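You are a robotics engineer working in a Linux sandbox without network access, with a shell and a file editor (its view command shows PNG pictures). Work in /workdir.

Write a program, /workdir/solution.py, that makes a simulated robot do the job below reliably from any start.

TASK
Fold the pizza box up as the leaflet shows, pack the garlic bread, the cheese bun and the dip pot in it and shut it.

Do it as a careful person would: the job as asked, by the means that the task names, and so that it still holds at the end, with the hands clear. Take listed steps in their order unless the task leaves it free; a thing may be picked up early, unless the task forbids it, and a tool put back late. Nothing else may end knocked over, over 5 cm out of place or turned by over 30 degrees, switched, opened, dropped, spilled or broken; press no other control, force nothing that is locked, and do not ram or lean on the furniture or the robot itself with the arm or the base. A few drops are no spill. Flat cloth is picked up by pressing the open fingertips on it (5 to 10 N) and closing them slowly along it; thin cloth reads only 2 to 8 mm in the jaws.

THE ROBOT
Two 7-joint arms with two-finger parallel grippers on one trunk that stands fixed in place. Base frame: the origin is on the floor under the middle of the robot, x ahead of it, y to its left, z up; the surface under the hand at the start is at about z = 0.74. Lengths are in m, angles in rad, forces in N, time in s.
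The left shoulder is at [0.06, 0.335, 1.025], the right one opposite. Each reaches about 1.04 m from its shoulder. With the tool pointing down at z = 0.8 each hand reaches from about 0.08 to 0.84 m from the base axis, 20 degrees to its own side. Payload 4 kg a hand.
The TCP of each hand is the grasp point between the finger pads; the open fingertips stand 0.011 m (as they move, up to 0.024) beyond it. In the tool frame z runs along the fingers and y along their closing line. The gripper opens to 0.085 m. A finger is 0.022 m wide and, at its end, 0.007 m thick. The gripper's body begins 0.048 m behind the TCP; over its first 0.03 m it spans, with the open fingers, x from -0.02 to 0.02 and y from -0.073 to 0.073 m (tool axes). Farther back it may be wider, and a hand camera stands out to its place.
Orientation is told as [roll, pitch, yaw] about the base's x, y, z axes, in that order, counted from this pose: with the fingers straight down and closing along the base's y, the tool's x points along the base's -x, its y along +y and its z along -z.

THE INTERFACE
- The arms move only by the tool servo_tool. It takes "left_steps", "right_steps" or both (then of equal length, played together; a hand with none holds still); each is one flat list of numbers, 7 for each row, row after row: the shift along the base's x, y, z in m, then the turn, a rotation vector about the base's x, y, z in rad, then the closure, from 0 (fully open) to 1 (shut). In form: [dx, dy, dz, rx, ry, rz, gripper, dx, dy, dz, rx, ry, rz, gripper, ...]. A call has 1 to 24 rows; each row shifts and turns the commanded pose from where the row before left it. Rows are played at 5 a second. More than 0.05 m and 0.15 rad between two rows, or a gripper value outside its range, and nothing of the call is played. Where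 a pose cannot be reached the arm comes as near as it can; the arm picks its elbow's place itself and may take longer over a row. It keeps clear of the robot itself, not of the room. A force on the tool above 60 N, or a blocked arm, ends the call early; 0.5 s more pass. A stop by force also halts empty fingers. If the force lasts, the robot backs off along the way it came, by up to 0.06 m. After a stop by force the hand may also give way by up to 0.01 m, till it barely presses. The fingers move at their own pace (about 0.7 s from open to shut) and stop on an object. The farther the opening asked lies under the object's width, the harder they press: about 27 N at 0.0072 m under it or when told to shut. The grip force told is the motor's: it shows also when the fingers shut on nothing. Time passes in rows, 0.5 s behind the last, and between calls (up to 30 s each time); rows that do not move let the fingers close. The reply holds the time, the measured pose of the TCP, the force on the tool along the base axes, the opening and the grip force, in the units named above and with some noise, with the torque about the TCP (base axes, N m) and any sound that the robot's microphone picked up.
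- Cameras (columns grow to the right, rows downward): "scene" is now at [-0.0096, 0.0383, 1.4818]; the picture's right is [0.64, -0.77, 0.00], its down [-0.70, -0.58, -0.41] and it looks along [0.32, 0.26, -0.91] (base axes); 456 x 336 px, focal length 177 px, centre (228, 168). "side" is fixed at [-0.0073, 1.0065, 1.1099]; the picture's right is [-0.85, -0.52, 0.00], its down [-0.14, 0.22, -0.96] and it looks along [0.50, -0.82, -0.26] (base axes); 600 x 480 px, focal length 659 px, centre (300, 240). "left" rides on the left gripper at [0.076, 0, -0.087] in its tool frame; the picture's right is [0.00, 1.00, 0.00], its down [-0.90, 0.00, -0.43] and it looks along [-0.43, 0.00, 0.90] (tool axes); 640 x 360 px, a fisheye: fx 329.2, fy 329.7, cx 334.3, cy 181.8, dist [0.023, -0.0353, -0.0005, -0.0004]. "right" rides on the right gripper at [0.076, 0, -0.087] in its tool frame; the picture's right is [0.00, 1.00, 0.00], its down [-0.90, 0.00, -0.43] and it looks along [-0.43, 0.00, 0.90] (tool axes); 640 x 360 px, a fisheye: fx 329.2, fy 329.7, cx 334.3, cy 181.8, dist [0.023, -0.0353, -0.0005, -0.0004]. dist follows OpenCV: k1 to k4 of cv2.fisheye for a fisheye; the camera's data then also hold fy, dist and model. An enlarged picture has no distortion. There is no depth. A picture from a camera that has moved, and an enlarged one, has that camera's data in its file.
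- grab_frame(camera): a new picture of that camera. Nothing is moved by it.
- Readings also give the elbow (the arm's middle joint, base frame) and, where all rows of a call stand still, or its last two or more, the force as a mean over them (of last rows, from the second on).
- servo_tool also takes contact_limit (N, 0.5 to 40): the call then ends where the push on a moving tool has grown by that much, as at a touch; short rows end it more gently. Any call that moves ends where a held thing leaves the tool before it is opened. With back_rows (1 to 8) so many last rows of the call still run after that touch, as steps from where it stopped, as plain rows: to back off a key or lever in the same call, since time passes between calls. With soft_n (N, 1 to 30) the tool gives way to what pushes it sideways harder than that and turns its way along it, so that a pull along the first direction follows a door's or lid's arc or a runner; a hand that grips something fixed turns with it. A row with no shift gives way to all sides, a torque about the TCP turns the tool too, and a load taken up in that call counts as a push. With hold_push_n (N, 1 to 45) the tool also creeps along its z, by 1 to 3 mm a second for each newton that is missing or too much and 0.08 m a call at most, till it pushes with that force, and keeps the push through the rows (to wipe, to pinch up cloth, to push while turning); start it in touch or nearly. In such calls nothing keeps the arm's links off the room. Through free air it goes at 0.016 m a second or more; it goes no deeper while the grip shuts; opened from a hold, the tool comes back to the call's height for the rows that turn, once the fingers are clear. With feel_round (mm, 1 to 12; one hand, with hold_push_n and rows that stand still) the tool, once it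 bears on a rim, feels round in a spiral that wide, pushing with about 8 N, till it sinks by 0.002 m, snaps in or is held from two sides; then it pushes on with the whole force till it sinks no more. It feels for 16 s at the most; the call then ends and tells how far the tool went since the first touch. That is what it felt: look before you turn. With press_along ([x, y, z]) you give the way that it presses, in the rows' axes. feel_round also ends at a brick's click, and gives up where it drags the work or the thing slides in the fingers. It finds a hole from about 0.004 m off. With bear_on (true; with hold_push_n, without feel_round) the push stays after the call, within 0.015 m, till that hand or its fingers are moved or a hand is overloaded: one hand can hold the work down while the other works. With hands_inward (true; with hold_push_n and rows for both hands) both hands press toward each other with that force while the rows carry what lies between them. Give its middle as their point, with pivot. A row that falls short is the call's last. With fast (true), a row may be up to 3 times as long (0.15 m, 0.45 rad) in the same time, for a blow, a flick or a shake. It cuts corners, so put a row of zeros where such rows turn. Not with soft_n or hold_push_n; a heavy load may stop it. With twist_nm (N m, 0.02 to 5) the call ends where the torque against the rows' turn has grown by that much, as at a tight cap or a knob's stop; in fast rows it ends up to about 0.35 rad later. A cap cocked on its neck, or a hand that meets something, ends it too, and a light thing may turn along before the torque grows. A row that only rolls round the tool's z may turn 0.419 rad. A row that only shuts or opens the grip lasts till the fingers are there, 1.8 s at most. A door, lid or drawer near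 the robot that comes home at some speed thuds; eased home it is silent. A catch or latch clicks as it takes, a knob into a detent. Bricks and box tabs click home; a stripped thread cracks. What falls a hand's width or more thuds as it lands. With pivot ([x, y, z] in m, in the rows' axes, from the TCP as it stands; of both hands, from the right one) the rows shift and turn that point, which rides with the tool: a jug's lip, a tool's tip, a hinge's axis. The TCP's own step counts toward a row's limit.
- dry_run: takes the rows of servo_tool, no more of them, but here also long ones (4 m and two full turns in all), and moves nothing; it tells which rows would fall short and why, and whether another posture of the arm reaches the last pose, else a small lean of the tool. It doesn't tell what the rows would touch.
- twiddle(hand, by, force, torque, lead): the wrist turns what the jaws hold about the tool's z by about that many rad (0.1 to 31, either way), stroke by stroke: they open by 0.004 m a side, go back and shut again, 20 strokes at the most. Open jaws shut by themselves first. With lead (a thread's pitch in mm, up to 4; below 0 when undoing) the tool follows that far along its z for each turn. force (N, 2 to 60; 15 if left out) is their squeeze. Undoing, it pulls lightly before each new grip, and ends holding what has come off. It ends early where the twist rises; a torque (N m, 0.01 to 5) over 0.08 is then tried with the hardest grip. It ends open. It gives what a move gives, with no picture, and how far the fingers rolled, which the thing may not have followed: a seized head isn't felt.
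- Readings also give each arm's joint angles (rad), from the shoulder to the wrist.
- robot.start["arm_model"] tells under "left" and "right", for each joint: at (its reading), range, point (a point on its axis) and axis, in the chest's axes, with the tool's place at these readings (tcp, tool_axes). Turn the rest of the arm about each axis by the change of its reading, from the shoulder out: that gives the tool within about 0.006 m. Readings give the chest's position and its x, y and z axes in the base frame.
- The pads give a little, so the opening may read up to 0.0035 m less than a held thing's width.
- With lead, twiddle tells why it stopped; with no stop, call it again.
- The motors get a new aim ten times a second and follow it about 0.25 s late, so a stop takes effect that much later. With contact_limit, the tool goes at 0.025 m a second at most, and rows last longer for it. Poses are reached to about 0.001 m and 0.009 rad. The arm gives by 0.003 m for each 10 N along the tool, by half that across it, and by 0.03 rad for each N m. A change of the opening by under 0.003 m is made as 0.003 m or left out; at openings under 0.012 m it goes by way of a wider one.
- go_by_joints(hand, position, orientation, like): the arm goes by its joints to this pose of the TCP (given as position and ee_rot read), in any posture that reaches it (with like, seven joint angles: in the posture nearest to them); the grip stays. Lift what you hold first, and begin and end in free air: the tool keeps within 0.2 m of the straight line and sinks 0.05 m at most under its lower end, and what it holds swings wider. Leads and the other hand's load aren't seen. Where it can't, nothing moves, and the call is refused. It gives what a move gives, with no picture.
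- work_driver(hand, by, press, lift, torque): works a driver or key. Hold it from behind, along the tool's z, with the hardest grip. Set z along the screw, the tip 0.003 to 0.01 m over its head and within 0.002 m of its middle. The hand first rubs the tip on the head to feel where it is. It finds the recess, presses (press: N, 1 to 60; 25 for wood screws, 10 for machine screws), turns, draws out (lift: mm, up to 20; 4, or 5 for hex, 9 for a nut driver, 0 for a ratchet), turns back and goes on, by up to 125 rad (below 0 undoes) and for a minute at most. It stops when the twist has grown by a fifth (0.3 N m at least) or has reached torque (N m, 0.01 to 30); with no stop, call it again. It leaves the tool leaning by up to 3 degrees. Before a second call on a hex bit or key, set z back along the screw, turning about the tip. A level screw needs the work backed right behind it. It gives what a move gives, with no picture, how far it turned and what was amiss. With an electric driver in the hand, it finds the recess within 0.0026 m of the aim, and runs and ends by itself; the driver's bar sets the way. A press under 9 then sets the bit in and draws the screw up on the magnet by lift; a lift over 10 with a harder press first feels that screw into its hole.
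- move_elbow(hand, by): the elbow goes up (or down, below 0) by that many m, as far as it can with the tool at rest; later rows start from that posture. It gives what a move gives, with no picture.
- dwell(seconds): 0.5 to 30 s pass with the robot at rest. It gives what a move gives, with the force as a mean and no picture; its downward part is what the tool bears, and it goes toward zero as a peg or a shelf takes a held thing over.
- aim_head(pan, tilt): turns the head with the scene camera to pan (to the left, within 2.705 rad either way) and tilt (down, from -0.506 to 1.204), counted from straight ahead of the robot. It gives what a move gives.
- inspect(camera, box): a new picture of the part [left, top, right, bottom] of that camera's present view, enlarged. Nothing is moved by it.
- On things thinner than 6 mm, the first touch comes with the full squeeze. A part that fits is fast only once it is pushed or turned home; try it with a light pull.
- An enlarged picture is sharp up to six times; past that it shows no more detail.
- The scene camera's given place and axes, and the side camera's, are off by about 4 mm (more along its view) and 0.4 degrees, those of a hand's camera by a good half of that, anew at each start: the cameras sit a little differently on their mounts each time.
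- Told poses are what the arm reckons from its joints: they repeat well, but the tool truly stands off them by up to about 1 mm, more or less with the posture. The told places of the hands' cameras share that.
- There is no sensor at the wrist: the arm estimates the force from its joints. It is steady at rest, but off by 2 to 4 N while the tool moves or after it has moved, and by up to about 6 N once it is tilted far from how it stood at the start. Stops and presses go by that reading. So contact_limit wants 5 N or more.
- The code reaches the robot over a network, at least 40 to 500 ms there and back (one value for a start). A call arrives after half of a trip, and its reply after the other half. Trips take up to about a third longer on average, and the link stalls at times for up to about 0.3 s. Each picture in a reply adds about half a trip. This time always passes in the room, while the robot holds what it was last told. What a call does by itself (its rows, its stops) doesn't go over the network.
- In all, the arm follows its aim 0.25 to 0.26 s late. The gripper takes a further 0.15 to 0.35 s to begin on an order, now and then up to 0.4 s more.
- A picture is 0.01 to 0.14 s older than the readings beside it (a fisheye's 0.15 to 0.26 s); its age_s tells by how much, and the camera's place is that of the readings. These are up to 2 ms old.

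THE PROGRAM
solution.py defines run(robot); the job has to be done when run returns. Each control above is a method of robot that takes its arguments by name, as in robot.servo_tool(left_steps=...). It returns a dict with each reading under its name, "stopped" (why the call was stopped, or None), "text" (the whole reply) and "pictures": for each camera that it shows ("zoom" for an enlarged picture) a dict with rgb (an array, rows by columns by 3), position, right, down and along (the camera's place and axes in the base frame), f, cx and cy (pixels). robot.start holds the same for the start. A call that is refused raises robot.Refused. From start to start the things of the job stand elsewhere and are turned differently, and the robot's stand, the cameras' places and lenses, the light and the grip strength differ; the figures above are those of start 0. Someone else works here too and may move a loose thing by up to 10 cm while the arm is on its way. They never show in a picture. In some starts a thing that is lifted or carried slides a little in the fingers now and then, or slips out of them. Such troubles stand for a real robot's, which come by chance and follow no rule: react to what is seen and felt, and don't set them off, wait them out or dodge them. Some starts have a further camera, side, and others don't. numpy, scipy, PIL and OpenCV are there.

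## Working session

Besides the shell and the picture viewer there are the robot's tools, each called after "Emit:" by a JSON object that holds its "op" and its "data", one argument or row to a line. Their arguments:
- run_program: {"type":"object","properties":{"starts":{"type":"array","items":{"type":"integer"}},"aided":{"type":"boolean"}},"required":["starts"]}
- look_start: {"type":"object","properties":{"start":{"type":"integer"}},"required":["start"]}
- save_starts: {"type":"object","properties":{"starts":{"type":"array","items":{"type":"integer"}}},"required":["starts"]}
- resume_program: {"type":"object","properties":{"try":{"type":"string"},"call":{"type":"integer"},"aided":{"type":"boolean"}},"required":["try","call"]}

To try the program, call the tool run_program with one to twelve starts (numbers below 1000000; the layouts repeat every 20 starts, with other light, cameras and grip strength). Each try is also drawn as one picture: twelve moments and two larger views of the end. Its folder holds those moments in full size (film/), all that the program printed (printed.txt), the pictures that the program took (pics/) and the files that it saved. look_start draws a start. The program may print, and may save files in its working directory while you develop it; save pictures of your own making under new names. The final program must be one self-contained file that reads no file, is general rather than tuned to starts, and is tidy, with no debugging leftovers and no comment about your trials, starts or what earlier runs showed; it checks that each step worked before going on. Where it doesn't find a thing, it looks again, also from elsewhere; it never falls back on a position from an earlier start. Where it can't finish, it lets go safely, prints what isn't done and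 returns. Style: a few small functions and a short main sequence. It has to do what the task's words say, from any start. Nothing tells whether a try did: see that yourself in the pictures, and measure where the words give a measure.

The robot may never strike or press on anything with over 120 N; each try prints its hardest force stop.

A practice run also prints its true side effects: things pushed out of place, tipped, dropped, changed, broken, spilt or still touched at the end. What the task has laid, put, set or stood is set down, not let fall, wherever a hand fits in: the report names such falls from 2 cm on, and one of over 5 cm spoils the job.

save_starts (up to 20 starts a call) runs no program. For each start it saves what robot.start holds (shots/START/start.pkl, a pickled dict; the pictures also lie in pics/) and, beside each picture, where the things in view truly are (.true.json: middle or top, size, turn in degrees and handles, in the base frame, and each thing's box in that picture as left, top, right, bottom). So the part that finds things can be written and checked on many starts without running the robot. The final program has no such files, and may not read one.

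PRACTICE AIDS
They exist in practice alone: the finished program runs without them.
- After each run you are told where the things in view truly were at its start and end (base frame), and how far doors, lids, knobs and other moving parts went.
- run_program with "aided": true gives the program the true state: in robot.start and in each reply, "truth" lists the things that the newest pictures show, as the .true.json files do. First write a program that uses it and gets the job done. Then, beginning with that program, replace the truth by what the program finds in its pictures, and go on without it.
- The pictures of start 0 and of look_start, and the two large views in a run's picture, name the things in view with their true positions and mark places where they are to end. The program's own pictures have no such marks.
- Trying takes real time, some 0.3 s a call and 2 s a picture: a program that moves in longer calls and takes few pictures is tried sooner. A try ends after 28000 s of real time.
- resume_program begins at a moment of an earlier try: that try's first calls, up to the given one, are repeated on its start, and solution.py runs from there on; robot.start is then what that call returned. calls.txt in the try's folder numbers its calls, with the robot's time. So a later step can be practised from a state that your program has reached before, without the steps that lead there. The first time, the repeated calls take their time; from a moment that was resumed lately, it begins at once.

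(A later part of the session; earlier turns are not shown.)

Emit:
{"op": "run_program", "data": {
  "starts": [28,7,12,15],
  "aided": true
}}

```text
start 28: the program ran to its end; ended at 33 s after 12 calls; force stops 0; side effects: none; picture: runs/030_start28/film.png
truly, at the start (base frame, m): pizza box middle [0.463, 0.09, 0.741], turned -174.0 degrees; garlic bread middle [0.236, 0.094, 0.751], turned -81.0 degrees; pizza box inside top [0.463, 0.088, 0.743], turned -174.0 degrees; cheese bun middle [0.253, -0.045, 0.753], turned 25.0 degrees; dip pot middle [0.229, -0.185, 0.753], turned 29.0 degrees; pizza box front wall middle [0.451, 0.2, 0.741], turned to -0.0 degrees (shut 90.0, open 0.0); pizza box left front ear middle [0.555, 0.214, 0.741], turned to -0.0 degrees (shut 90.0, open 0.0); pizza box wall top middle [0.448, 0.227, 0.741], turned to -0.0 degrees (shut 90.0, open 0.0); pizza box inner wall middle [0.445, 0.254, 0.741], turned to 0.0 degrees (shut 90.0, open 0.0); pizza box left side middle [0.568, 0.102, 0.741], turned to 0.0 degrees (shut 90.0, open 0.0); pizza box lid flap middle [0.498, -0.225, 0.741], turned to 0.0 degrees (shut 90.0, open 0.0); pizza box right front ear middle [0.346, 0.19, 0.741], turned to -0.0 degrees (shut 90.0, open 0.0); pizza box lid middle [0.487, -0.125, 0.741], turned to 0.0 degrees (shut 90.0, open 0.0); pizza box left lid wing middle [0.582, -0.117, 0.741], turned to 0.0 degrees (shut 90.0, open 0.0); pizza box right lid wing middle [0.392, -0.138, 0.741], turned to 0.0 degrees (shut 90.0, open 0.0); pizza box right side middle [0.358, 0.079, 0.741], turned to 0.0 degrees (shut 90.0, open 0.0)
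truly, at the end (base frame, m): pizza box middle [0.464, 0.092, 0.742], turned -175.0 degrees; garlic bread middle [0.236, 0.094, 0.751], turned -81.0 degrees; pizza box inside top [0.464, 0.091, 0.743], turned -175.0 degrees; cheese bun middle [0.253, -0.045, 0.753], turned 25.0 degrees; dip pot middle [0.229, -0.185, 0.753], turned 29.0 degrees; pizza box right side middle [0.377, 0.084, 0.765], turned to 75.1 degrees (shut 90.0, open 0.0); pizza box left side middle [0.569, 0.102, 0.742], turned to 0.0 degrees (shut 90.0, open 0.0); pizza box right back ear middle [0.387, -0.026, 0.765], turned to 0.0 degrees (shut 90.0, open 0.0); pizza box right front ear middle [0.366, 0.196, 0.765], turned to -0.0 degrees (shut 90.0, open 0.0); pizza box back wall middle [0.474, -0.018, 0.742], turned to -0.0 degrees (shut 90.0, open 0.0); pizza box left back ear middle [0.579, -0.008, 0.742], turned to 0.0 degrees (shut 90.0, open 0.0); pizza box front wall middle [0.454, 0.203, 0.742], turned to 0.0 degrees (shut 90.0, open 0.0); pizza box left front ear middle [0.559, 0.214, 0.742], turned to 0.0 degrees (shut 90.0, open 0.0); pizza box wall top middle [0.451, 0.23, 0.742], turned to -0.0 degrees (shut 90.0, open 0.0); pizza box inner wall middle [0.449, 0.257, 0.742], turned to -0.0 degrees (shut 90.0, open 0.0); leaflet middle [0.732, 0.024, 0.873], turned -88.0 degrees
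truly, parts that move: pizza box front wall turns from 90 (shut) to 0 (open) degrees: -0 at the start, -0 to -0 on the way, 0 at the end; pizza box left front ear turns from 90 (shut) to 0 (open) degrees: -0 at the start, -0 to -0 on the way, 0 at the end; pizza box wall top turns from 90 (shut) to 0 (open) degrees: -0 at the start, -0 to -0 on the way, -0 at the end; pizza box inner wall turns from 90 (shut) to 0 (open) degrees: 0 at the start, 0 to 0 on the way, -0 at the end; pizza box left side turns from 90 (shut) to 0 (open) degrees: 0 at the start, 0 to 0 on the way, 0 at the end; pizza box lid flap turns from 90 (shut) to 0 (open) degrees: 0 at the start, 0 to 0 on the way, 0 at the end; pizza box right front ear turns from 90 (shut) to 0 (open) degrees: -0 at the start, -0 to -0 on the way, -0 at the end; pizza box lid turns from 90 (shut) to 0 (open) degrees: 0 at the start, 0 to 0 on the way, -0 at the end
#5 push L[42.2 -0.5  7. ] F[ 7  6 34] o0 F[-89.2   0.2   6.4] F[-15   0   0] o79 box[-0. -0.] 0.0d t0 ns=4
#6 top L[42.3 -0.7  7. ] F[ 7  6 33] o0 F[-77.2  -0.2  35.1] F[-11   0   1] o78 box[ 0.4 -0.4] -0.2d t0 ns=40
#7 rel box[ 0.3 -0.8] -0.1d t0 ns=17
#8 second L[42.4 -0.9  7. ] F[ 2  6 31] o0 F[-81.6  -0.3  34.5] F[-5 -1  1] o41 box[ 0.5 -0.8] -0.0d t0 ns=64
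#10 over L[43.2 -2.3  6.7] F[ 2  2 23] o0 F[-42.7 -33.   28.8] F[-3  3  6] o30 box[ 1.8 -2.5] -1.0d t0 ns=130
#12 done box[ 1.4 -2. ] -1.1d t0 ns=75

start 7: the program ran to its end; ended at 31 s after 12 calls; force stops 0; side effects: none; picture: runs/030_start7/film.png
truly, at the start (base frame, m): pizza box middle [0.526, -0.073, 0.741], turned 178.0 degrees; garlic bread middle [0.349, 0.13, 0.751], turned -99.0 degrees; pizza box inside top [0.526, -0.075, 0.743], turned 178.0 degrees; cheese bun middle [0.342, -0.089, 0.753], turned -100.0 degrees; dip pot middle [0.341, -0.173, 0.753], turned 42.0 degrees; pizza box right lid wing middle [0.423, -0.29, 0.741], turned to 0.0 degrees (shut 90.0, open 0.0); pizza box lid middle [0.519, -0.289, 0.741], turned to 0.0 degrees (shut 90.0, open 0.0); pizza box back wall middle [0.522, -0.184, 0.741], turned to -0.0 degrees (shut 90.0, open 0.0); pizza box right back ear middle [0.417, -0.18, 0.741], turned to 0.0 degrees (shut 90.0, open 0.0); pizza box lid flap middle [0.516, -0.39, 0.741], turned to 0.0 degrees (shut 90.0, open 0.0); pizza box right front ear middle [0.424, 0.042, 0.741], turned to -0.0 degrees (shut 90.0, open 0.0); pizza box left lid wing middle [0.614, -0.296, 0.741], turned to 0.0 degrees (shut 90.0, open 0.0); pizza box inner wall middle [0.531, 0.092, 0.741], turned to 0.0 degrees (shut 90.0, open 0.0); pizza box wall top middle [0.53, 0.065, 0.741], turned to -0.0 degrees (shut 90.0, open 0.0); pizza box front wall middle [0.529, 0.037, 0.741], turned to -0.0 degrees (shut 90.0, open 0.0); pizza box left back ear middle [0.628, -0.187, 0.741], turned to 0.0 degrees (shut 90.0, open 0.0)
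truly, at the end (base frame, m): pizza box middle [0.527, -0.072, 0.742], turned 178.0 degrees; garlic bread middle [0.349, 0.13, 0.751], turned -99.0 degrees; pizza box inside top [0.527, -0.074, 0.743], turned 178.0 degrees; cheese bun middle [0.342, -0.089, 0.753], turned -100.0 degrees; dip pot middle [0.341, -0.173, 0.753], turned 42.0 degrees; pizza box right side middle [0.439, -0.069, 0.765], turned to 75.0 degrees (shut 90.0, open 0.0); pizza box left side middle [0.632, -0.076, 0.742], turned to 0.0 degrees (shut 90.0, open 0.0); pizza box right back ear middle [0.435, -0.179, 0.765], turned to 0.0 degrees (shut 90.0, open 0.0); pizza box right front ear middle [0.443, 0.043, 0.765], turned to -0.0 degrees (shut 90.0, open 0.0); pizza box back wall middle [0.522, -0.183, 0.742], turned to 0.0 degrees (shut 90.0, open 0.0); pizza box left back ear middle [0.628, -0.187, 0.742], turned to 0.0 degrees (shut 90.0, open 0.0); pizza box front wall middle [0.531, 0.038, 0.742], turned to 0.0 degrees (shut 90.0, open 0.0); pizza box left front ear middle [0.636, 0.036, 0.742], turned to 0.0 degrees (shut 90.0, open 0.0); pizza box wall top middle [0.532, 0.066, 0.742], turned to -0.0 degrees (shut 90.0, open 0.0); pizza box inner wall middle [0.533, 0.093, 0.742], turned to -0.0 degrees (shut 90.0, open 0.0); leaflet middle [0.798, -0.044, 0.873], turned -96.0 degrees
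truly, parts that move: pizza box right lid wing turns from 90 (shut) to 0 (open) degrees: 0 at the start, 0 to 0 on the way, 0 at the end; pizza box lid turns from 90 (shut) to 0 (open) degrees: 0 at the start, 0 to 0 on the way, -0 at the end; pizza box back wall turns from 90 (shut) to 0 (open) degrees: -0 at the start, -0 to -0 on the way, 0 at the end; pizza box right back ear turns from 90 (shut) to 0 (open) degrees: 0 at the start, 0 to 0 on the way, 0 at the end; pizza box lid flap turns from 90 (shut) to 0 (open) degrees: 0 at the start, 0 to 0 on the way, 0 at the end; pizza box right front ear turns from 90 (shut) to 0 (open) degrees: -0 at the start, -0 to -0 on the way, -0 at the end; pizza box left lid wing turns from 90 (shut) to 0 (open) degrees: 0 at the start, 0 to 0 on the way, 0 at the end; pizza box inner wall turns from 90 (shut) to 0 (open) degrees: 0 at the start, 0 to 0 on the way, -0 at the end
#5 push L[41.6 -0.1  7. ] F[ 7  1 35] o0 F[-88.4   0.1   5.2] F[-13  -1  -1] o78 box[0.1 0.2] 0.1d t0 ns=2
#6 top L[41.7 -0.1  7. ] F[ 6  2 36] o0 F[-71.2  -0.4  35.8] F[0 1 0] o77 box[-0.   0.2] -0.0d t0 ns=10
#7 rel box[-0.   0.2] -0.0d t0 ns=10
#8 second L[41.7 -0.1  6.8] F[ 0  2 33] o0 F[-83.2   0.4  36.1] F[-8  1  3] o41 box[0.1 0.2] 0.1d t0 ns=61
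#10 over L[42.3 -0.9  6.9] F[ 0  1 26] o0 F[-42.8 -33.3  28.9] F[-3  4  3] o30 box[ 1.  -1.1] -0.5d t0 ns=130
#12 done box[ 1.  -0.9] -0.6d t0 ns=75

start 12: the program ran to its end; ended at 32 s after 12 calls; force stops 0; side effects: none; picture: runs/030_start12/film.png
truly, at the start (base frame, m): pizza box middle [0.462, 0.018, 0.741], turned -4.0 degrees; garlic bread middle [0.308, 0.176, 0.751], turned -97.0 degrees; pizza box inside top [0.462, 0.02, 0.743], turned -4.0 degrees; cheese bun middle [0.381, -0.257, 0.753], turned 124.0 degrees; dip pot middle [0.282, -0.022, 0.753], turned 155.0 degrees; pizza box back wall middle [0.471, 0.129, 0.741], turned to -0.0 degrees (shut 90.0, open 0.0); pizza box lid middle [0.478, 0.234, 0.741], turned to 0.0 degrees (shut 90.0, open 0.0); pizza box right back ear middle [0.576, 0.12, 0.741], turned to 0.0 degrees (shut 90.0, open 0.0); pizza box right lid wing middle [0.574, 0.23, 0.741], turned to 0.0 degrees (shut 90.0, open 0.0); pizza box left lid wing middle [0.383, 0.244, 0.741], turned to 0.0 degrees (shut 90.0, open 0.0); pizza box left back ear middle [0.365, 0.136, 0.741], turned to 0.0 degrees (shut 90.0, open 0.0); pizza box lid flap middle [0.486, 0.334, 0.741], turned to 0.0 degrees (shut 90.0, open 0.0); pizza box right side middle [0.568, 0.01, 0.741], turned to 0.0 degrees (shut 90.0, open 0.0); pizza box inner wall middle [0.45, -0.147, 0.741], turned to 0.0 degrees (shut 90.0, open 0.0); pizza box wall top middle [0.452, -0.12, 0.741], turned to -0.0 degrees (shut 90.0, open 0.0); pizza box left side middle [0.357, 0.026, 0.741], turned to 0.0 degrees (shut 90.0, open 0.0)
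truly, at the end (base frame, m): pizza box middle [0.463, 0.017, 0.742], turned -4.0 degrees; garlic bread middle [0.308, 0.176, 0.751], turned -97.0 degrees; pizza box inside top [0.463, 0.019, 0.743], turned -4.0 degrees; cheese bun middle [0.381, -0.257, 0.753], turned 124.0 degrees; dip pot middle [0.282, -0.022, 0.753], turned 155.0 degrees; pizza box left side middle [0.375, 0.023, 0.765], turned to 75.4 degrees (shut 90.0, open 0.0); pizza box right side middle [0.568, 0.01, 0.742], turned to 0.0 degrees (shut 90.0, open 0.0); pizza box left back ear middle [0.383, 0.133, 0.765], turned to 0.0 degrees (shut 90.0, open 0.0); pizza box left front ear middle [0.368, -0.089, 0.765], turned to -0.0 degrees (shut 90.0, open 0.0); pizza box back wall middle [0.47, 0.128, 0.742], turned to -0.0 degrees (shut 90.0, open 0.0); pizza box right back ear middle [0.576, 0.12, 0.742], turned to 0.0 degrees (shut 90.0, open 0.0); pizza box front wall middle [0.455, -0.093, 0.742], turned to 0.0 degrees (shut 90.0, open 0.0); pizza box right front ear middle [0.56, -0.102, 0.742], turned to 0.0 degrees (shut 90.0, open 0.0); pizza box wall top middle [0.453, -0.121, 0.742], turned to -0.0 degrees (shut 90.0, open 0.0); pizza box inner wall middle [0.452, -0.148, 0.742], turned to -0.0 degrees (shut 90.0, open 0.0); pizza box lid middle [0.477, 0.233, 0.741], turned to -0.0 degrees (shut 90.0, open 0.0)
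truly, parts that move: pizza box back wall turns from 90 (shut) to 0 (open) degrees: -0 at the start, -0 to -0 on the way, -0 at the end; pizza box lid turns from 90 (shut) to 0 (open) degrees: 0 at the start, 0 to 0 on the way, -0 at the end; pizza box right back ear turns from 90 (shut) to 0 (open) degrees: 0 at the start, 0 to 0 on the way, 0 at the end; pizza box right lid wing turns from 90 (shut) to 0 (open) degrees: 0 at the start, 0 to 0 on the way, 0 at the end; pizza box left lid wing turns from 90 (shut) to 0 (open) degrees: 0 at the start, 0 to 0 on the way, 0 at the end; pizza box left back ear turns from 90 (shut) to 0 (open) degrees: 0 at the start, 0 to 0 on the way, 0 at the end; pizza box lid flap turns from 90 (shut) to 0 (open) degrees: 0 at the start, 0 to 0 on the way, 0 at the end; pizza box right side turns from 90 (shut) to 0 (open) degrees: 0 at the start, 0 to 0 on the way, 0 at the end
#5 push L[42.3 -0.   6.6] F[10  8 40] o0 F[-89.3   0.4   6.1] F[-14   1  -1] o78 box[0.1 0. ] 0.1d t0 ns=4
#6 top L[42.4 -0.   6.6] F[ 7  8 39] o0 F[-76.9   0.5  35.8] F[-10  -1   1] o78 box[0.1 0. ] 0.1d t0 ns=41
#7 rel box[0.2 0. ] -0.0d t0 ns=17
#8 second L[42.5 -0.4  6.9] F[ 2  7 38] o0 F[-82.    0.2  34.3] F[-4  1 -1] o40 box[ 0.2 -0.2] -0.0d t0 ns=64
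#10 over L[43.1 -0.8  6.8] F[ 2  6 29] o0 F[-42.9 -32.3  29.2] F[-1  2  4] o31 box[ 0.7 -1.4] 0.4d t0 ns=130
#12 done box[ 0.7 -0.8] 0.4d t0 ns=75

start 15: the program ran to its end; ended at 34 s after 12 calls; force stops 0; side effects: none; picture: runs/030_start15/film.png
truly, at the start (base frame, m): pizza box middle [0.549, 0.014, 0.741], turned 163.0 degrees; garlic bread middle [0.351, 0.239, 0.751], turned -91.0 degrees; pizza box inside top [0.549, 0.013, 0.743], turned 163.0 degrees; cheese bun middle [0.346, 0.071, 0.753], turned -39.0 degrees; dip pot middle [0.339, -0.163, 0.753], turned 104.0 degrees; pizza box lid middle [0.487, -0.193, 0.741], turned to 0.0 degrees (shut 90.0, open 0.0); pizza box left lid wing middle [0.578, -0.223, 0.741], turned to 0.0 degrees (shut 90.0, open 0.0); pizza box back wall middle [0.517, -0.092, 0.741], turned to -0.0 degrees (shut 90.0, open 0.0); pizza box lid flap middle [0.458, -0.289, 0.741], turned to 0.0 degrees (shut 90.0, open 0.0); pizza box right lid wing middle [0.394, -0.168, 0.741], turned to 0.0 degrees (shut 90.0, open 0.0); pizza box left back ear middle [0.618, -0.121, 0.741], turned to 0.0 degrees (shut 90.0, open 0.0); pizza box right back ear middle [0.417, -0.061, 0.741], turned to 0.0 degrees (shut 90.0, open 0.0); pizza box right front ear middle [0.481, 0.153, 0.741], turned to -0.0 degrees (shut 90.0, open 0.0); pizza box inner wall middle [0.597, 0.173, 0.741], turned to 0.0 degrees (shut 90.0, open 0.0); pizza box wall top middle [0.589, 0.147, 0.741], turned to -0.0 degrees (shut 90.0, open 0.0); pizza box left side middle [0.65, -0.016, 0.741], turned to 0.0 degrees (shut 90.0, open 0.0)
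truly, at the end (base frame, m): pizza box middle [0.552, 0.016, 0.742], turned 162.0 degrees; garlic bread middle [0.351, 0.239, 0.751], turned -91.0 degrees; pizza box inside top [0.552, 0.015, 0.743], turned 162.0 degrees; cheese bun middle [0.346, 0.071, 0.753], turned -39.0 degrees; dip pot middle [0.339, -0.163, 0.753], turned 104.0 degrees; pizza box right side middle [0.469, 0.044, 0.765], turned to 74.5 degrees (shut 90.0, open 0.0); pizza box left side middle [0.653, -0.017, 0.742], turned to 0.0 degrees (shut 90.0, open 0.0); pizza box right back ear middle [0.434, -0.061, 0.765], turned to 0.0 degrees (shut 90.0, open 0.0); pizza box right front ear middle [0.504, 0.15, 0.765], turned to 0.0 degrees (shut 90.0, open 0.0); pizza box back wall middle [0.518, -0.089, 0.742], turned to -0.0 degrees (shut 90.0, open 0.0); pizza box left back ear middle [0.618, -0.121, 0.742], turned to 0.0 degrees (shut 90.0, open 0.0); pizza box front wall middle [0.587, 0.122, 0.742], turned to 0.0 degrees (shut 90.0, open 0.0); pizza box left front ear middle [0.687, 0.09, 0.742], turned to 0.0 degrees (shut 90.0, open 0.0); pizza box wall top middle [0.595, 0.148, 0.742], turned to -0.0 degrees (shut 90.0, open 0.0); pizza box inner wall middle [0.603, 0.173, 0.742], turned to -0.0 degrees (shut 90.0, open 0.0); pizza box lid middle [0.485, -0.189, 0.741], turned to 0.0 degrees (shut 90.0, open 0.0)
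truly, parts that move: pizza box lid turns from 90 (shut) to 0 (open) degrees: 0 at the start, 0 to 0 on the way, 0 at the end; pizza box left lid wing turns from 90 (shut) to 0 (open) degrees: 0 at the start, 0 to 0 on the way, 0 at the end; pizza box back wall turns from 90 (shut) to 0 (open) degrees: -0 at the start, -0 to -0 on the way, -0 at the end; pizza box lid flap turns from 90 (shut) to 0 (open) degrees: 0 at the start, 0 to 0 on the way, 0 at the end; pizza box right lid wing turns from 90 (shut) to 0 (open) degrees: 0 at the start, 0 to 0 on the way, 0 at the end; pizza box left back ear turns from 90 (shut) to 0 (open) degrees: 0 at the start, 0 to 0 on the way, 0 at the end; pizza box right back ear turns from 90 (shut) to 0 (open) degrees: 0 at the start, 0 to 0 on the way, 0 at the end; pizza box right front ear turns from 90 (shut) to 0 (open) degrees: -0 at the start, -0 to -0 on the way, 0 at the end
#5 push L[42.3  0.8  6.8] F[ 8  6 31] o0 F[-89.1   1.1   4.3] F[-15  -1   2] o78 box[ 0.5 -0.4] 0.1d t0 ns=2
#6 top L[42.4  0.6  6.8] F[ 7  7 31] o0 F[-76.9   0.9  34.7] F[-10   1   3] o78 box[ 1.  -0.5] -0.1d t0 ns=42
#7 rel box[ 1.  -0.5] -0.1d t0 ns=19
#8 second L[42.4  0.5  6.7] F[ 0  8 31] o0 F[-81.7   0.3  32.9] F[-4  1 -4] o40 box[ 1.  -0.5] -0.1d t0 ns=64
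#10 over L[43.3 -1.3  6.9] F[ 2  3 23] o0 F[-42.7 -31.4  28. ] F[-2  2  6] o31 box[ 3.1 -3.1] -1.5d t0 ns=129
#12 done box[ 2.6 -2.7] -1.5d t0 ns=74
```

```bash
cd /workdir && cat dev/lib2.py && cat dev/steps.py && cat dev/mk.sh
```

```text
import numpy as np, cv2
from PIL import Image
from scipy.spatial.transform import Rotation as Rot
np.set_printoptions(precision=1, suppress=True, linewidth=200)
DOWN = np.diag([-1.0, 1.0, -1.0])
TABLE = 740.0
class Trouble(Exception): pass
def rotv(v): return Rot.from_rotvec(np.radians(v)).as_matrix()
def cs(a): return np.array([np.cos(np.radians(a)), np.sin(np.radians(a))])
def tip_reach(w): return float(np.sqrt(57.15**2-(w/2-5.27)**2)-32.8)
def at(x, y, z, yaw, lean=(0, 0), w=0):
    """mid point between the fingertips, yaw, lean of the top toward (x, y), opening"""
    return np.array([x, y, z, yaw, *lean, w], float)
def turn_of(p): return rotv([-p[5], p[4], 0]) @ rotv([0, 0, p[3]]) @ DOWN
def pad_at(x, y, z, out, yaw, lean=(0, 0), w=60):
    """pose whose outer pad (toward out) has its inner tip edge at x, y, z"""
    p = at(x, y, z, yaw, lean, w); a = turn_of(p)[:, 1]
    p[:3] -= a*np.sign(a[:2] @ out)*w/2
    return p
class Bot:
    def __init__(s, robot):
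        s.r = robot; s.last = robot.start; s.aim = {}; s.w = {}; s.n = 0; s.T = {}; s.log = []; s.aims = {}
        s.note(robot.start)
        for h in ('left', 'right'): s.rebase(h); s.w[h] = min(85, s.last[h+'_opening']*1000)
    def note(s, r):
        if 'left_position' in r: s.last = r
        s.T.update({t['name'].replace('pizza box ', ''): t for t in r.get('truth', [])})
        s.seen = {t['name'].replace('pizza box ', '') for t in r.get('truth', [])}
        return r
    def call(s, name, **kw):
        s.n += 1; s.aims[s.n] = (dict(s.aim), dict(s.w), dict(s.T))
        return s.note(getattr(s.r, name)(**kw))
    def measured(s, h): return np.array(s.last[h+'_position'])*1000, Rot.from_euler('xyz', s.last[h+'_ee_rot']).as_matrix() @ DOWN
    def rebase(s, h): s.aim[h] = s.measured(h)
    def set_frame(s, x, y, yaw):
        """box centre and the heading of box y (deg, 0 = lid to the left)"""
        s.m = 1 if np.cos(np.radians(yaw)) > 0 else -1
        s.O = np.array([x, y, TABLE]); s.yaw = yaw
        s.A = rotv([0, 0, yaw]) @ np.diag([s.m, 1, 1])
        s.hand = dict(zip(('lid', 'front'), ('left', 'right')[::s.m]))
    def world(s, p):
        R = s.A @ turn_of(p) @ np.diag([1, s.m, 1])
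        return s.O + s.A @ p[:3] - R[:, 2]*tip_reach(p[6]), R
    def now(s, role, measured=False):
        h = s.hand[role]; P, R = s.measured(h) if measured else s.aim[h]
        w = min(85, s.last[h+'_opening']*1000) if measured else s.w[h]
        tip = s.A.T @ (P + R[:, 2]*tip_reach(w) - s.O)
        R = s.A.T @ R @ np.diag([1, s.m, 1]); up = -R[:, 2]
        lean = up[:2]/np.sinc(np.arccos(min(1, up[2]))/np.pi)*180/np.pi
        Z = rotv([-lean[1], lean[0], 0]).T @ R @ DOWN
        guess = (137-np.degrees(s.last[h+'_joint angles'][6]))*(1 if role == 'lid' else -1)
        yaw = guess + (np.degrees(np.arctan2(Z[1, 0], Z[0, 0]))-guess+180) % 360-180
        return at(*tip, yaw, lean, w)
    def move(s, step=40, turn=8, must=True, opts={}, **paths):
        paths = {k: np.atleast_2d(v) for k, v in paths.items()}
        cur = {k: s.now(k) for k in paths}; rows = {k: [] for k in paths}
        for i in range(max(map(len, paths.values()))):
            goal = {k: v[min(i, len(v)-1)] for k, v in paths.items()}
            n = max(max(np.linalg.norm((goal[k]-cur[k])[:3])/step, np.linalg.norm((goal[k]-cur[k])[3:6])/turn, 1) for k in paths)
            n = int(np.ceil(n-1e-6))
            for k in paths:
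                h = s.hand[k]
                for t in np.arange(1, n+1)/n:
                    p = cur[k]+(goal[k]-cur[k])*t; P, R = s.world(p)
                    rows[k].append([*(P-s.aim[h][0])/1000, *Rot.from_matrix(R @ s.aim[h][1].T).as_rotvec(), float(np.clip(1-p[6]/85, 0, 1))])
                    s.aim[h] = P, R; s.w[h] = p[6]
            cur = goal
        for i in range(0, len(next(iter(rows.values()))), 24):
            r = s.call('servo_tool', **{s.hand[k]+'_steps': np.ravel(v[i:i+24]).tolist() for k, v in rows.items()}, **opts)
            if i+24 >= len(next(iter(rows.values()))) and not r['stopped']:
                for h in s.aim: s.log.append((h, s.aim[h], s.measured(h), r.get(h+'_mean force', r[h+'_contact_force']), r[h+'_joint angles'], s.w[h]))
            odd = [l for l in r['text'].split('\n') if not l.startswith(('clock', 'left_', 'right_', 'chest', 'head pan', 'left joints allow', 'right joints allow'))]
            if odd: print('   !', s.n, ' | '.join(odd)[:300])
            if r['stopped'] or any('out of reach' in k for k in r):
                for k in paths: s.rebase(s.hand[k])
                if must: s.show('ABORT'); raise Trouble('move')
                return False
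        return True
    def give(s, F):
        """extra way (work frame) that makes the tool push with F"""
        C = np.array([[0.62, 0, 0.25], [0, 0.5, 0], [0.25, 0, 0.65]])
        return np.r_[s.A.T @ C @ s.A @ np.array(F, float), 0, 0, 0, 0]
    def force(s, role):
        h = s.hand[role]
        return s.A.T @ np.array(s.last.get(h+'_mean force', s.last[h+'_contact_force']))
    # ---- dev
    def true_frame(s):
        T = s.T
        L = {'left side': (-81.4, 0), 'right side': (81.4, 0), 'front wall': (0, -86.6), 'back wall': (0, 86.6)}
        flat = lambda *ns: all(abs(T.get(n, {'now': 0})['now']) < 1 for n in ns)
        if flat('back wall'): L['lid'] = (0, 134.6)
        if flat('back wall', 'lid'): L.update({'lid flap': (0, 297.8), 'left lid wing': (-77, 216.5), 'right lid wing': (77, 216.5)})
        L = {n: v for n, v in L.items() if n in s.seen}
        if len(L) < 2:
            b = T['pizza box']; return b['centre'][0]*1000, b['centre'][1]*1000, b['yaw']
        a = np.array([complex(*v) for v in L.values()]); b = np.array([complex(*T[n]['pivot'][:2]) for n in L])*1000
        q = np.sum((b-b.mean())*np.conj(a-a.mean())); q /= abs(q); c = b.mean()-q*a.mean()
        return c.real, c.imag, np.degrees(np.angle(q))
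    def look(s): s.set_frame(*s.true_frame())
    def angles(s):
        out = {}
        for n, t in s.T.items():
            if 'now' in t:
                k = n.replace('left', 'near' if s.m > 0 else 'far').replace('right', 'far' if s.m > 0 else 'near')
                out[''.join(w[0] for w in k.split())] = t['now']
        return out
    def show(s, tag='', roles=('lid', 'front'), q=False):
        out = [f"#{s.n} {tag}"]
        for k in roles:
            p = s.now(k, True)
            out.append(f"{k[0].upper()}{p[:3]} F{s.force(k).round().astype(int)} o{p[6]:.0f}")
            if q: out.append(f"q{np.array(s.last[s.hand[k]+'_joint angles'])}")
        x, y, yaw = s.true_frame(); d = s.A.T @ (np.array([x, y, TABLE])-s.O)
        out.append(f"box{d[:2]} {(yaw-s.yaw+180) % 360-180:.1f}d t{s.T['pizza box']['tilt']}")
        out.append(' '.join(f"{k}={v:.0f}" for k, v in sorted(s.angles().items()) if abs(v) >= 0.5 and (not s.watch or k in s.watch)))
        print(' '.join(out))
    watch = ()
    def snap(s, name, cam='side', at=(0, 0, 20), half=200):
        if cam in s.hand:
            Image.fromarray(s.call('grab_frame', camera=s.hand[cam])['pictures'][s.hand[cam]]['rgb']).save(name+'.png'); return
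        if not hasattr(s, 'cams'): s.cams = dict(s.r.start.get('pictures') or {})
        if cam not in s.cams: s.cams[cam] = s.call('grab_frame', camera=cam)['pictures'][cam]
        pic = s.cams[cam]
        P = (s.O+s.A @ at)/1000-pic['position']; z = P @ pic['along']; u = pic['f']*(P @ pic['right'])/z+pic['cx']; v = pic['f']*(P @ pic['down'])/z+pic['cy']
        H, W = pic['rgb'].shape[:2]; a = pic['f']*half/1000/z; b = a*H/W
        r = s.call('inspect', camera=cam, box=[int(max(0, u-a)), int(max(0, v-b)), int(min(W, u+a)), int(min(H, v+b))])
        Image.fromarray(r['pictures']['zoom']['rgb']).save(name+'.png')
def run(robot):
    import pickle, glob
    b = Bot(robot)
    if RESUME:
        b.n = RESUME[1]
        f = glob.glob(f'/workdir/runs/{RESUME[0]}*/aims.pkl')
        if f:
            b.aims = {k: v for k, v in pickle.load(open(f[0], 'rb')).items() if k <= b.n}
            if b.n in b.aims: b.aim, b.w, b.T = map(dict, b.aims[b.n])
    b.call('dwell', seconds=0.5); b.look()
    try: main(b)
    except Trouble as e: print('TROUBLE', e)
    finally:
        pickle.dump(b.log, open('comp.pkl', 'wb')); pickle.dump(b.aims, open('aims.pkl', 'wb'))
HOLD = {'lid': (90, (0, 25)), 'front': (-90, (0, -25))}
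OTHER = {'lid': 'front', 'front': 'lid'}
def hold_at(role, x, y, z): return at(x, y, z, *HOLD[role])
def raised(p, z): q = p.copy(); q[2] = z; return q
def slide(b, goal):
    spots = {'front': (0, -40), 'lid': (0, 216)}
    P = lambda z: {k: hold_at(k, *v, z) for k, v in spots.items()}
    b.move(**P(120)); b.move(**P(14)); b.move(step=4, **P(1))
    x, y, yaw = b.O[0], b.O[1], b.yaw; d = (goal[2]-yaw+180) % 360-180
    A0, O0 = b.A.copy(), b.O.copy(); paths = {k: [] for k in spots}
    for t in np.linspace(0, 1, 6)[1:]:
        R = A0.T @ rotv([0, 0, d*t]) @ A0; o = A0.T @ np.array([goal[0]-x, goal[1]-y, 0])*t
        for k, v in spots.items():
            p = hold_at(k, *(o+R @ [*v, 1])); p[3] += d*t*b.m; p[4:6] = R[:2, :2] @ p[4:6]; paths[k].append(p)
    b.move(step=10, **paths); b.set_frame(*goal); b.show('slid')
    b.move(**P(90)); b.look()
class Flap:
    def __init__(s, b, role, hinge, out, yaw, L, hold, shift=(0, 0)):
        s.shift = shift
        s.b, s.role, s.hinge, s.out, s.yaw, s.L, s.hold = b, role, np.array(hinge, float), np.array(out, float), yaw, L, np.array(hold, float)
    def p(s, d, z, l=4.5, w=76, N=0, down=0, shift=(0, 0)): return pad_at(*(s.hinge+s.out*d+shift), z, s.out, s.yaw, s.out*l, w)+s.b.give([*(-s.out*N), -down])
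    def h(s, N=0, down=32, z=7): return hold_at(OTHER[s.role], *s.hold, z)+s.b.give([*(s.out*N), -down])
    def go(s, a, c, **k): return s.b.move(**{s.role: a, OTHER[s.role]: c}, **k)
    def arc(s, a, N, dz=0): return s.p(s.L*cs(a)[0], s.L*cs(a)[1]-dz, N=N, w=76 if dz < 5 else np.interp(a, [20, 65], [76, 40]))
    def face(s, a, F=4, w=30):
        c, n = cs(a); r = s.L*0.72
        return s.p(r*c+1.5*n, 1.5+r*n-1.5*c, 4, w, F*n, -F*c, np.array(s.shift)*np.interp(a, [65, 110], [0, 1]))
    def lift(s, N=20):
        p, h, go, arc, L, b = s.p, s.h, s.go, s.arc, s.L, s.b
        go([p(L+6, 90), p(L+6, 8)], [h(0, 0, 90), h(0, 0, 14)])
        go(p(L+6, 0, down=2), h(), step=4)
        go([p(L, 0, down=2), p(L, 0, N=N, down=1)], [h(), h(N*0.8)], step=5); b.show('push')
        go([arc(a, N-max(0, a-16)*0.2, a*0.05) for a in range(4, 41, 4)]+[arc(40, N-5, 2)]*6, h(N*0.7)); b.show('top')
        go([arc(30, 8), arc(22, 0), arc(18, -8), p(L+6, 2)], [h(7), h(3), h(0)], step=6); b.show('rel', [])
        go([p(L, 2)]+[arc(a, n, 11) for a, n in ((17, 11), (25, 12), (35, 11), (45, 9), (55, 7), (65, 5))], [h(0), h(8), h(8), h(8), h(6), h(5), h(4)], step=6); b.show('second')
    def crease(s, final, F=8):
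        s.go([s.face(a) for a in range(75, final, 15)]+[s.face(final, F)], s.h(3, 25), step=8)
        s.b.call('dwell', seconds=5); s.b.show('over')
        s.go([s.face(a, 0) for a in range(final-15, 50, -15)]+[raised(s.face(55, 0), 90)], s.h(0, 20), step=15)
        s.b.move(**{OTHER[s.role]: [s.h(0, 0), s.h(0, 0, 90)]}); s.b.show('done', [])
def ear(b, role, s, e, final, hold, yaw, tilt=0):
    H = np.array([s*81.4, e*83.3]); other = OTHER[role]
    def p(a, z=14, r=40):
        c, sn = cs(a); t = np.array([-s*sn, e*c]); n = np.array([s*c, e*sn])
        return at(*(H+[s*tilt, 0]+t*r+n*(1.5+8*abs(n[0])+11*abs(n[1]))), z, yaw)
    h = lambda z: hold_at(other, *hold, max(z, 7))+b.give([0, 0, -20*(z < 7)])
    go = lambda a, c, **k: b.move(**{role: a, other: c}, **k)
    go([p(-50, 90), p(-50)], [h(90), h(14)])
    go(p(-45), h(-3), step=5)
    go([p(a) for a in list(range(-30, final, 15))+[final]], h(-3), step=12); b.call('dwell', seconds=4); b.show('ear')
    go([p(a) for a in range(final-20, 60, -20)]+[p(65, 90)], h(-3), step=15); b.move(**{other: h(90)}); b.show('done', [])
#!/bin/bash
cd /workdir; (cat dev/lib2.py dev/steps.py dev/$1; if [ -n "$2" ]; then echo "RESUME=('$2',$3)"; else echo "RESUME=()"; fi) > solution.py
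```

```bash
cd /workdir && cat dev/e3.py && echo ------- && cat dev/e6.py && echo ------- && cat dev/e7.py && echo ------ && cat dev/e8.py && ls runs && cat dev/sheet.py
```

```text
def main(b):
    for s in (-1, 1):
        b.move(front=at(s*100, -150, 120, -90), lid=hold_at('lid', -s*50, 100, 120))
        f = Flap(b, 'front', (s*81.4, 0), (s, 0), -90, 48, (-s*44, 0), (0, -35)); f.lift(); f.crease(145, 14); b.look()
        b.move(front=at(s*100, -150, 120, -90), lid=hold_at('lid', -s*50, 100, 120))
    b.snap('a', 'side', (0, -40, 20), 160)
    for s in (1, -1):
        ear(b, 'front', s, -1, 152, (-s*20, 60), -90, 0); b.look()
    b.move(front=at(0, -200, 120, 0), lid=hold_at('lid', 0, 100, 120))
    b.snap('b', 'side', (0, -40, 20), 160)
-------
def main(b):
    b.watch = ('fs', 'ns', 'ffe', 'nfe', 'fw', 'wt', 'iw')
    I = lambda y, z, l=15, w=45: pad_at(0, y, z, (0, 1), 0, (0, -l), w)
    h = lambda z, F: hold_at('lid', 0, 62, z)+b.give([0, 0, -F])
    b.move(lid=[hold_at('lid', 0, 30, 15), h(15, 0)], front=[I(-170, 100), I(-170, 38)], step=15); b.move(lid=h(7, 22), step=5)
    for y, z, l in ((-142, 38, 20), (-124, 49, 22), (-107, 62, 25), (-88, 70, 30), (-70, 70, 35), (-58, 63, 38)):
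        b.move(front=I(y, z, l), step=8); b.show(f'{y},{z}', ['front'])
    for a in (95, 85, 75, 60, 45, 30, 15, 0):
        c, s = cs(a); y = -80.5+30*s+1.5*c; z = 50-30*c+1.5*s
        l = a*0.42
        b.move(front=[I(y, z, l, (y+89)/cs(l)[0])+b.give([0, 0, -8*s])]*3, step=5, turn=3); b.show(f'a{a}', ['front'])
        if a in (85, 45): b.snap(f'a{a}', 'side', (0, -80, 30), 110)
    b.move(front=[at(0, -83.3, 20, 0, w=5)]*4); b.show('pinch', ['front'])
    b.snap('b', 'side', (0, -80, 30), 110)
    b.move(front=[at(0, -83.3, 20, 0, w=30)]*4); b.show('open', ['front'])
    b.move(front=at(0, -83.3, 100, 0, w=30), step=15); b.move(lid=h(100, 0), step=15); b.show('up', ['front'])
    b.snap('c', 'side', (0, -80, 30), 110)
-------
def main(b):
    b.watch = ('fs', 'ns', 'ffe', 'nfe', 'fw', 'wt', 'iw')
    f = Flap(b, 'front', (0, -139), (0, -1), 0, 48, (0, 30)); f.lift(18)
    P = lambda y, z, l=5, w=30: pad_at(0, y, z, (0, -1), 0, (0, -l), w)
    b.move(lid=f.h(0, 25))
    b.move(front=[P(*v) for v in ((-150, 34), (-135, 36), (-120, 36), (-110, 36))], step=8)
    b.call('dwell', seconds=4); b.show('held', ['front'])
    b.move(front=[P(-115, 45), P(-140, 50), P(-160, 50), P(-160, 100)], step=10); b.show('rel', ['front'])
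    b.watch = ('fs', 'ns', 'ffe', 'nfe', 'fw', 'wt', 'iw')
    I = lambda y, z, l=15, w=45: pad_at(0, y, z, (0, 1), 0, (0, -l), w)
    h = lambda z, F: hold_at('lid', 0, 62, z)+b.give([0, 0, -F])
    b.move(lid=[hold_at('lid', 0, 30, 15), h(15, 0)], front=[I(-170, 100), I(-170, 38)], step=15); b.move(lid=h(7, 22), step=5)
    for y, z, l in ((-142, 38, 20), (-124, 49, 22), (-107, 62, 25), (-88, 70, 30), (-70, 70, 35), (-58, 63, 38)):
        b.move(front=I(y, z, l), step=8); b.show(f'{y},{z}', ['front'])
    for a in (95, 85, 75, 60, 45, 30, 15, 0):
        c, s = cs(a); y = -80.5+30*s+1.5*c; z = 50-30*c+1.5*s
        l = a*0.42
        b.move(front=[I(y, z, l, (y+89)/cs(l)[0])+b.give([0, 0, -8*s])]*3, step=5, turn=3); b.show(f'a{a}', ['front'])
        if a in (85, 45): b.snap(f'a{a}', 'side', (0, -80, 30), 110)
    b.move(front=[at(0, -83.3, 20, 0, w=5)]*4); b.show('pinch', ['front'])
    b.snap('b', 'side', (0, -80, 30), 110)
    b.move(front=[at(0, -83.3, 20, 0, w=30)]*4); b.show('open', ['front'])
    b.move(front=at(0, -83.3, 100, 0, w=30), step=15); b.move(lid=h(100, 0), step=15); b.show('up', ['front'])
    b.snap('c', 'side', (0, -80, 30), 110)
------
def main(b):
    s = -1
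    b.move(front=at(s*100, -150, 120, -90), lid=hold_at('lid', -s*50, 100, 120))
    f = Flap(b, 'front', (s*81.4, 0), (s, 0), -90, 48, (-s*44, 0), (0, -35)); f.lift(); f.crease(135, 5)
002_start5
003_start5
004_start12
005_start12
006_start12
007_start12
008_start12
009_start12
010_start12
011_start12
012_start12
013_start12
014_start12
015_start12
016_start8
017_start8
018_start8
019_start8
020_start8
021_start8
022_start8
023_start8
024_start8
025_start8
026_start8
027_start8
028_start8
029_start8
030_start12
030_start15
030_start28
030_start7
import sys,glob,os
from PIL import Image, ImageDraw
d=sorted(glob.glob('/workdir/runs/*'))[-1]
args=sys.argv[1:]
if args and args[0].startswith('@'): d=glob.glob('/workdir/runs/'+args[0][1:]+'*')[0]; args=args[1:]
fs=[os.path.join(d,a+'.png') for a in args] or [f for f in sorted(glob.glob(d+'/*.png'),key=lambda f:os.path.basename(f)) if not f.endswith('film.png')]
n=len(fs); cols=min(n,3 if n!=4 else 2); w=600 if cols==3 else 760; h=int(w*0.76)
W=Image.new('RGB',(w*cols,h*((n+cols-1)//cols)))
for i,f in enumerate(fs):
    im=Image.open(f).convert('RGB'); k=min(w/im.width,h/im.height); im=im.resize((int(im.width*k),int(im.height*k)),Image.LANCZOS).point(lambda v:int(255*(v/255)**0.8))
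    ImageDraw.Draw(im).text((4,4),os.path.basename(f),fill=(255,255,0)); W.paste(im,((i%cols)*w,(i//cols)*h))
W.save('/workdir/dev/t.png'); print(d,W.size)
```

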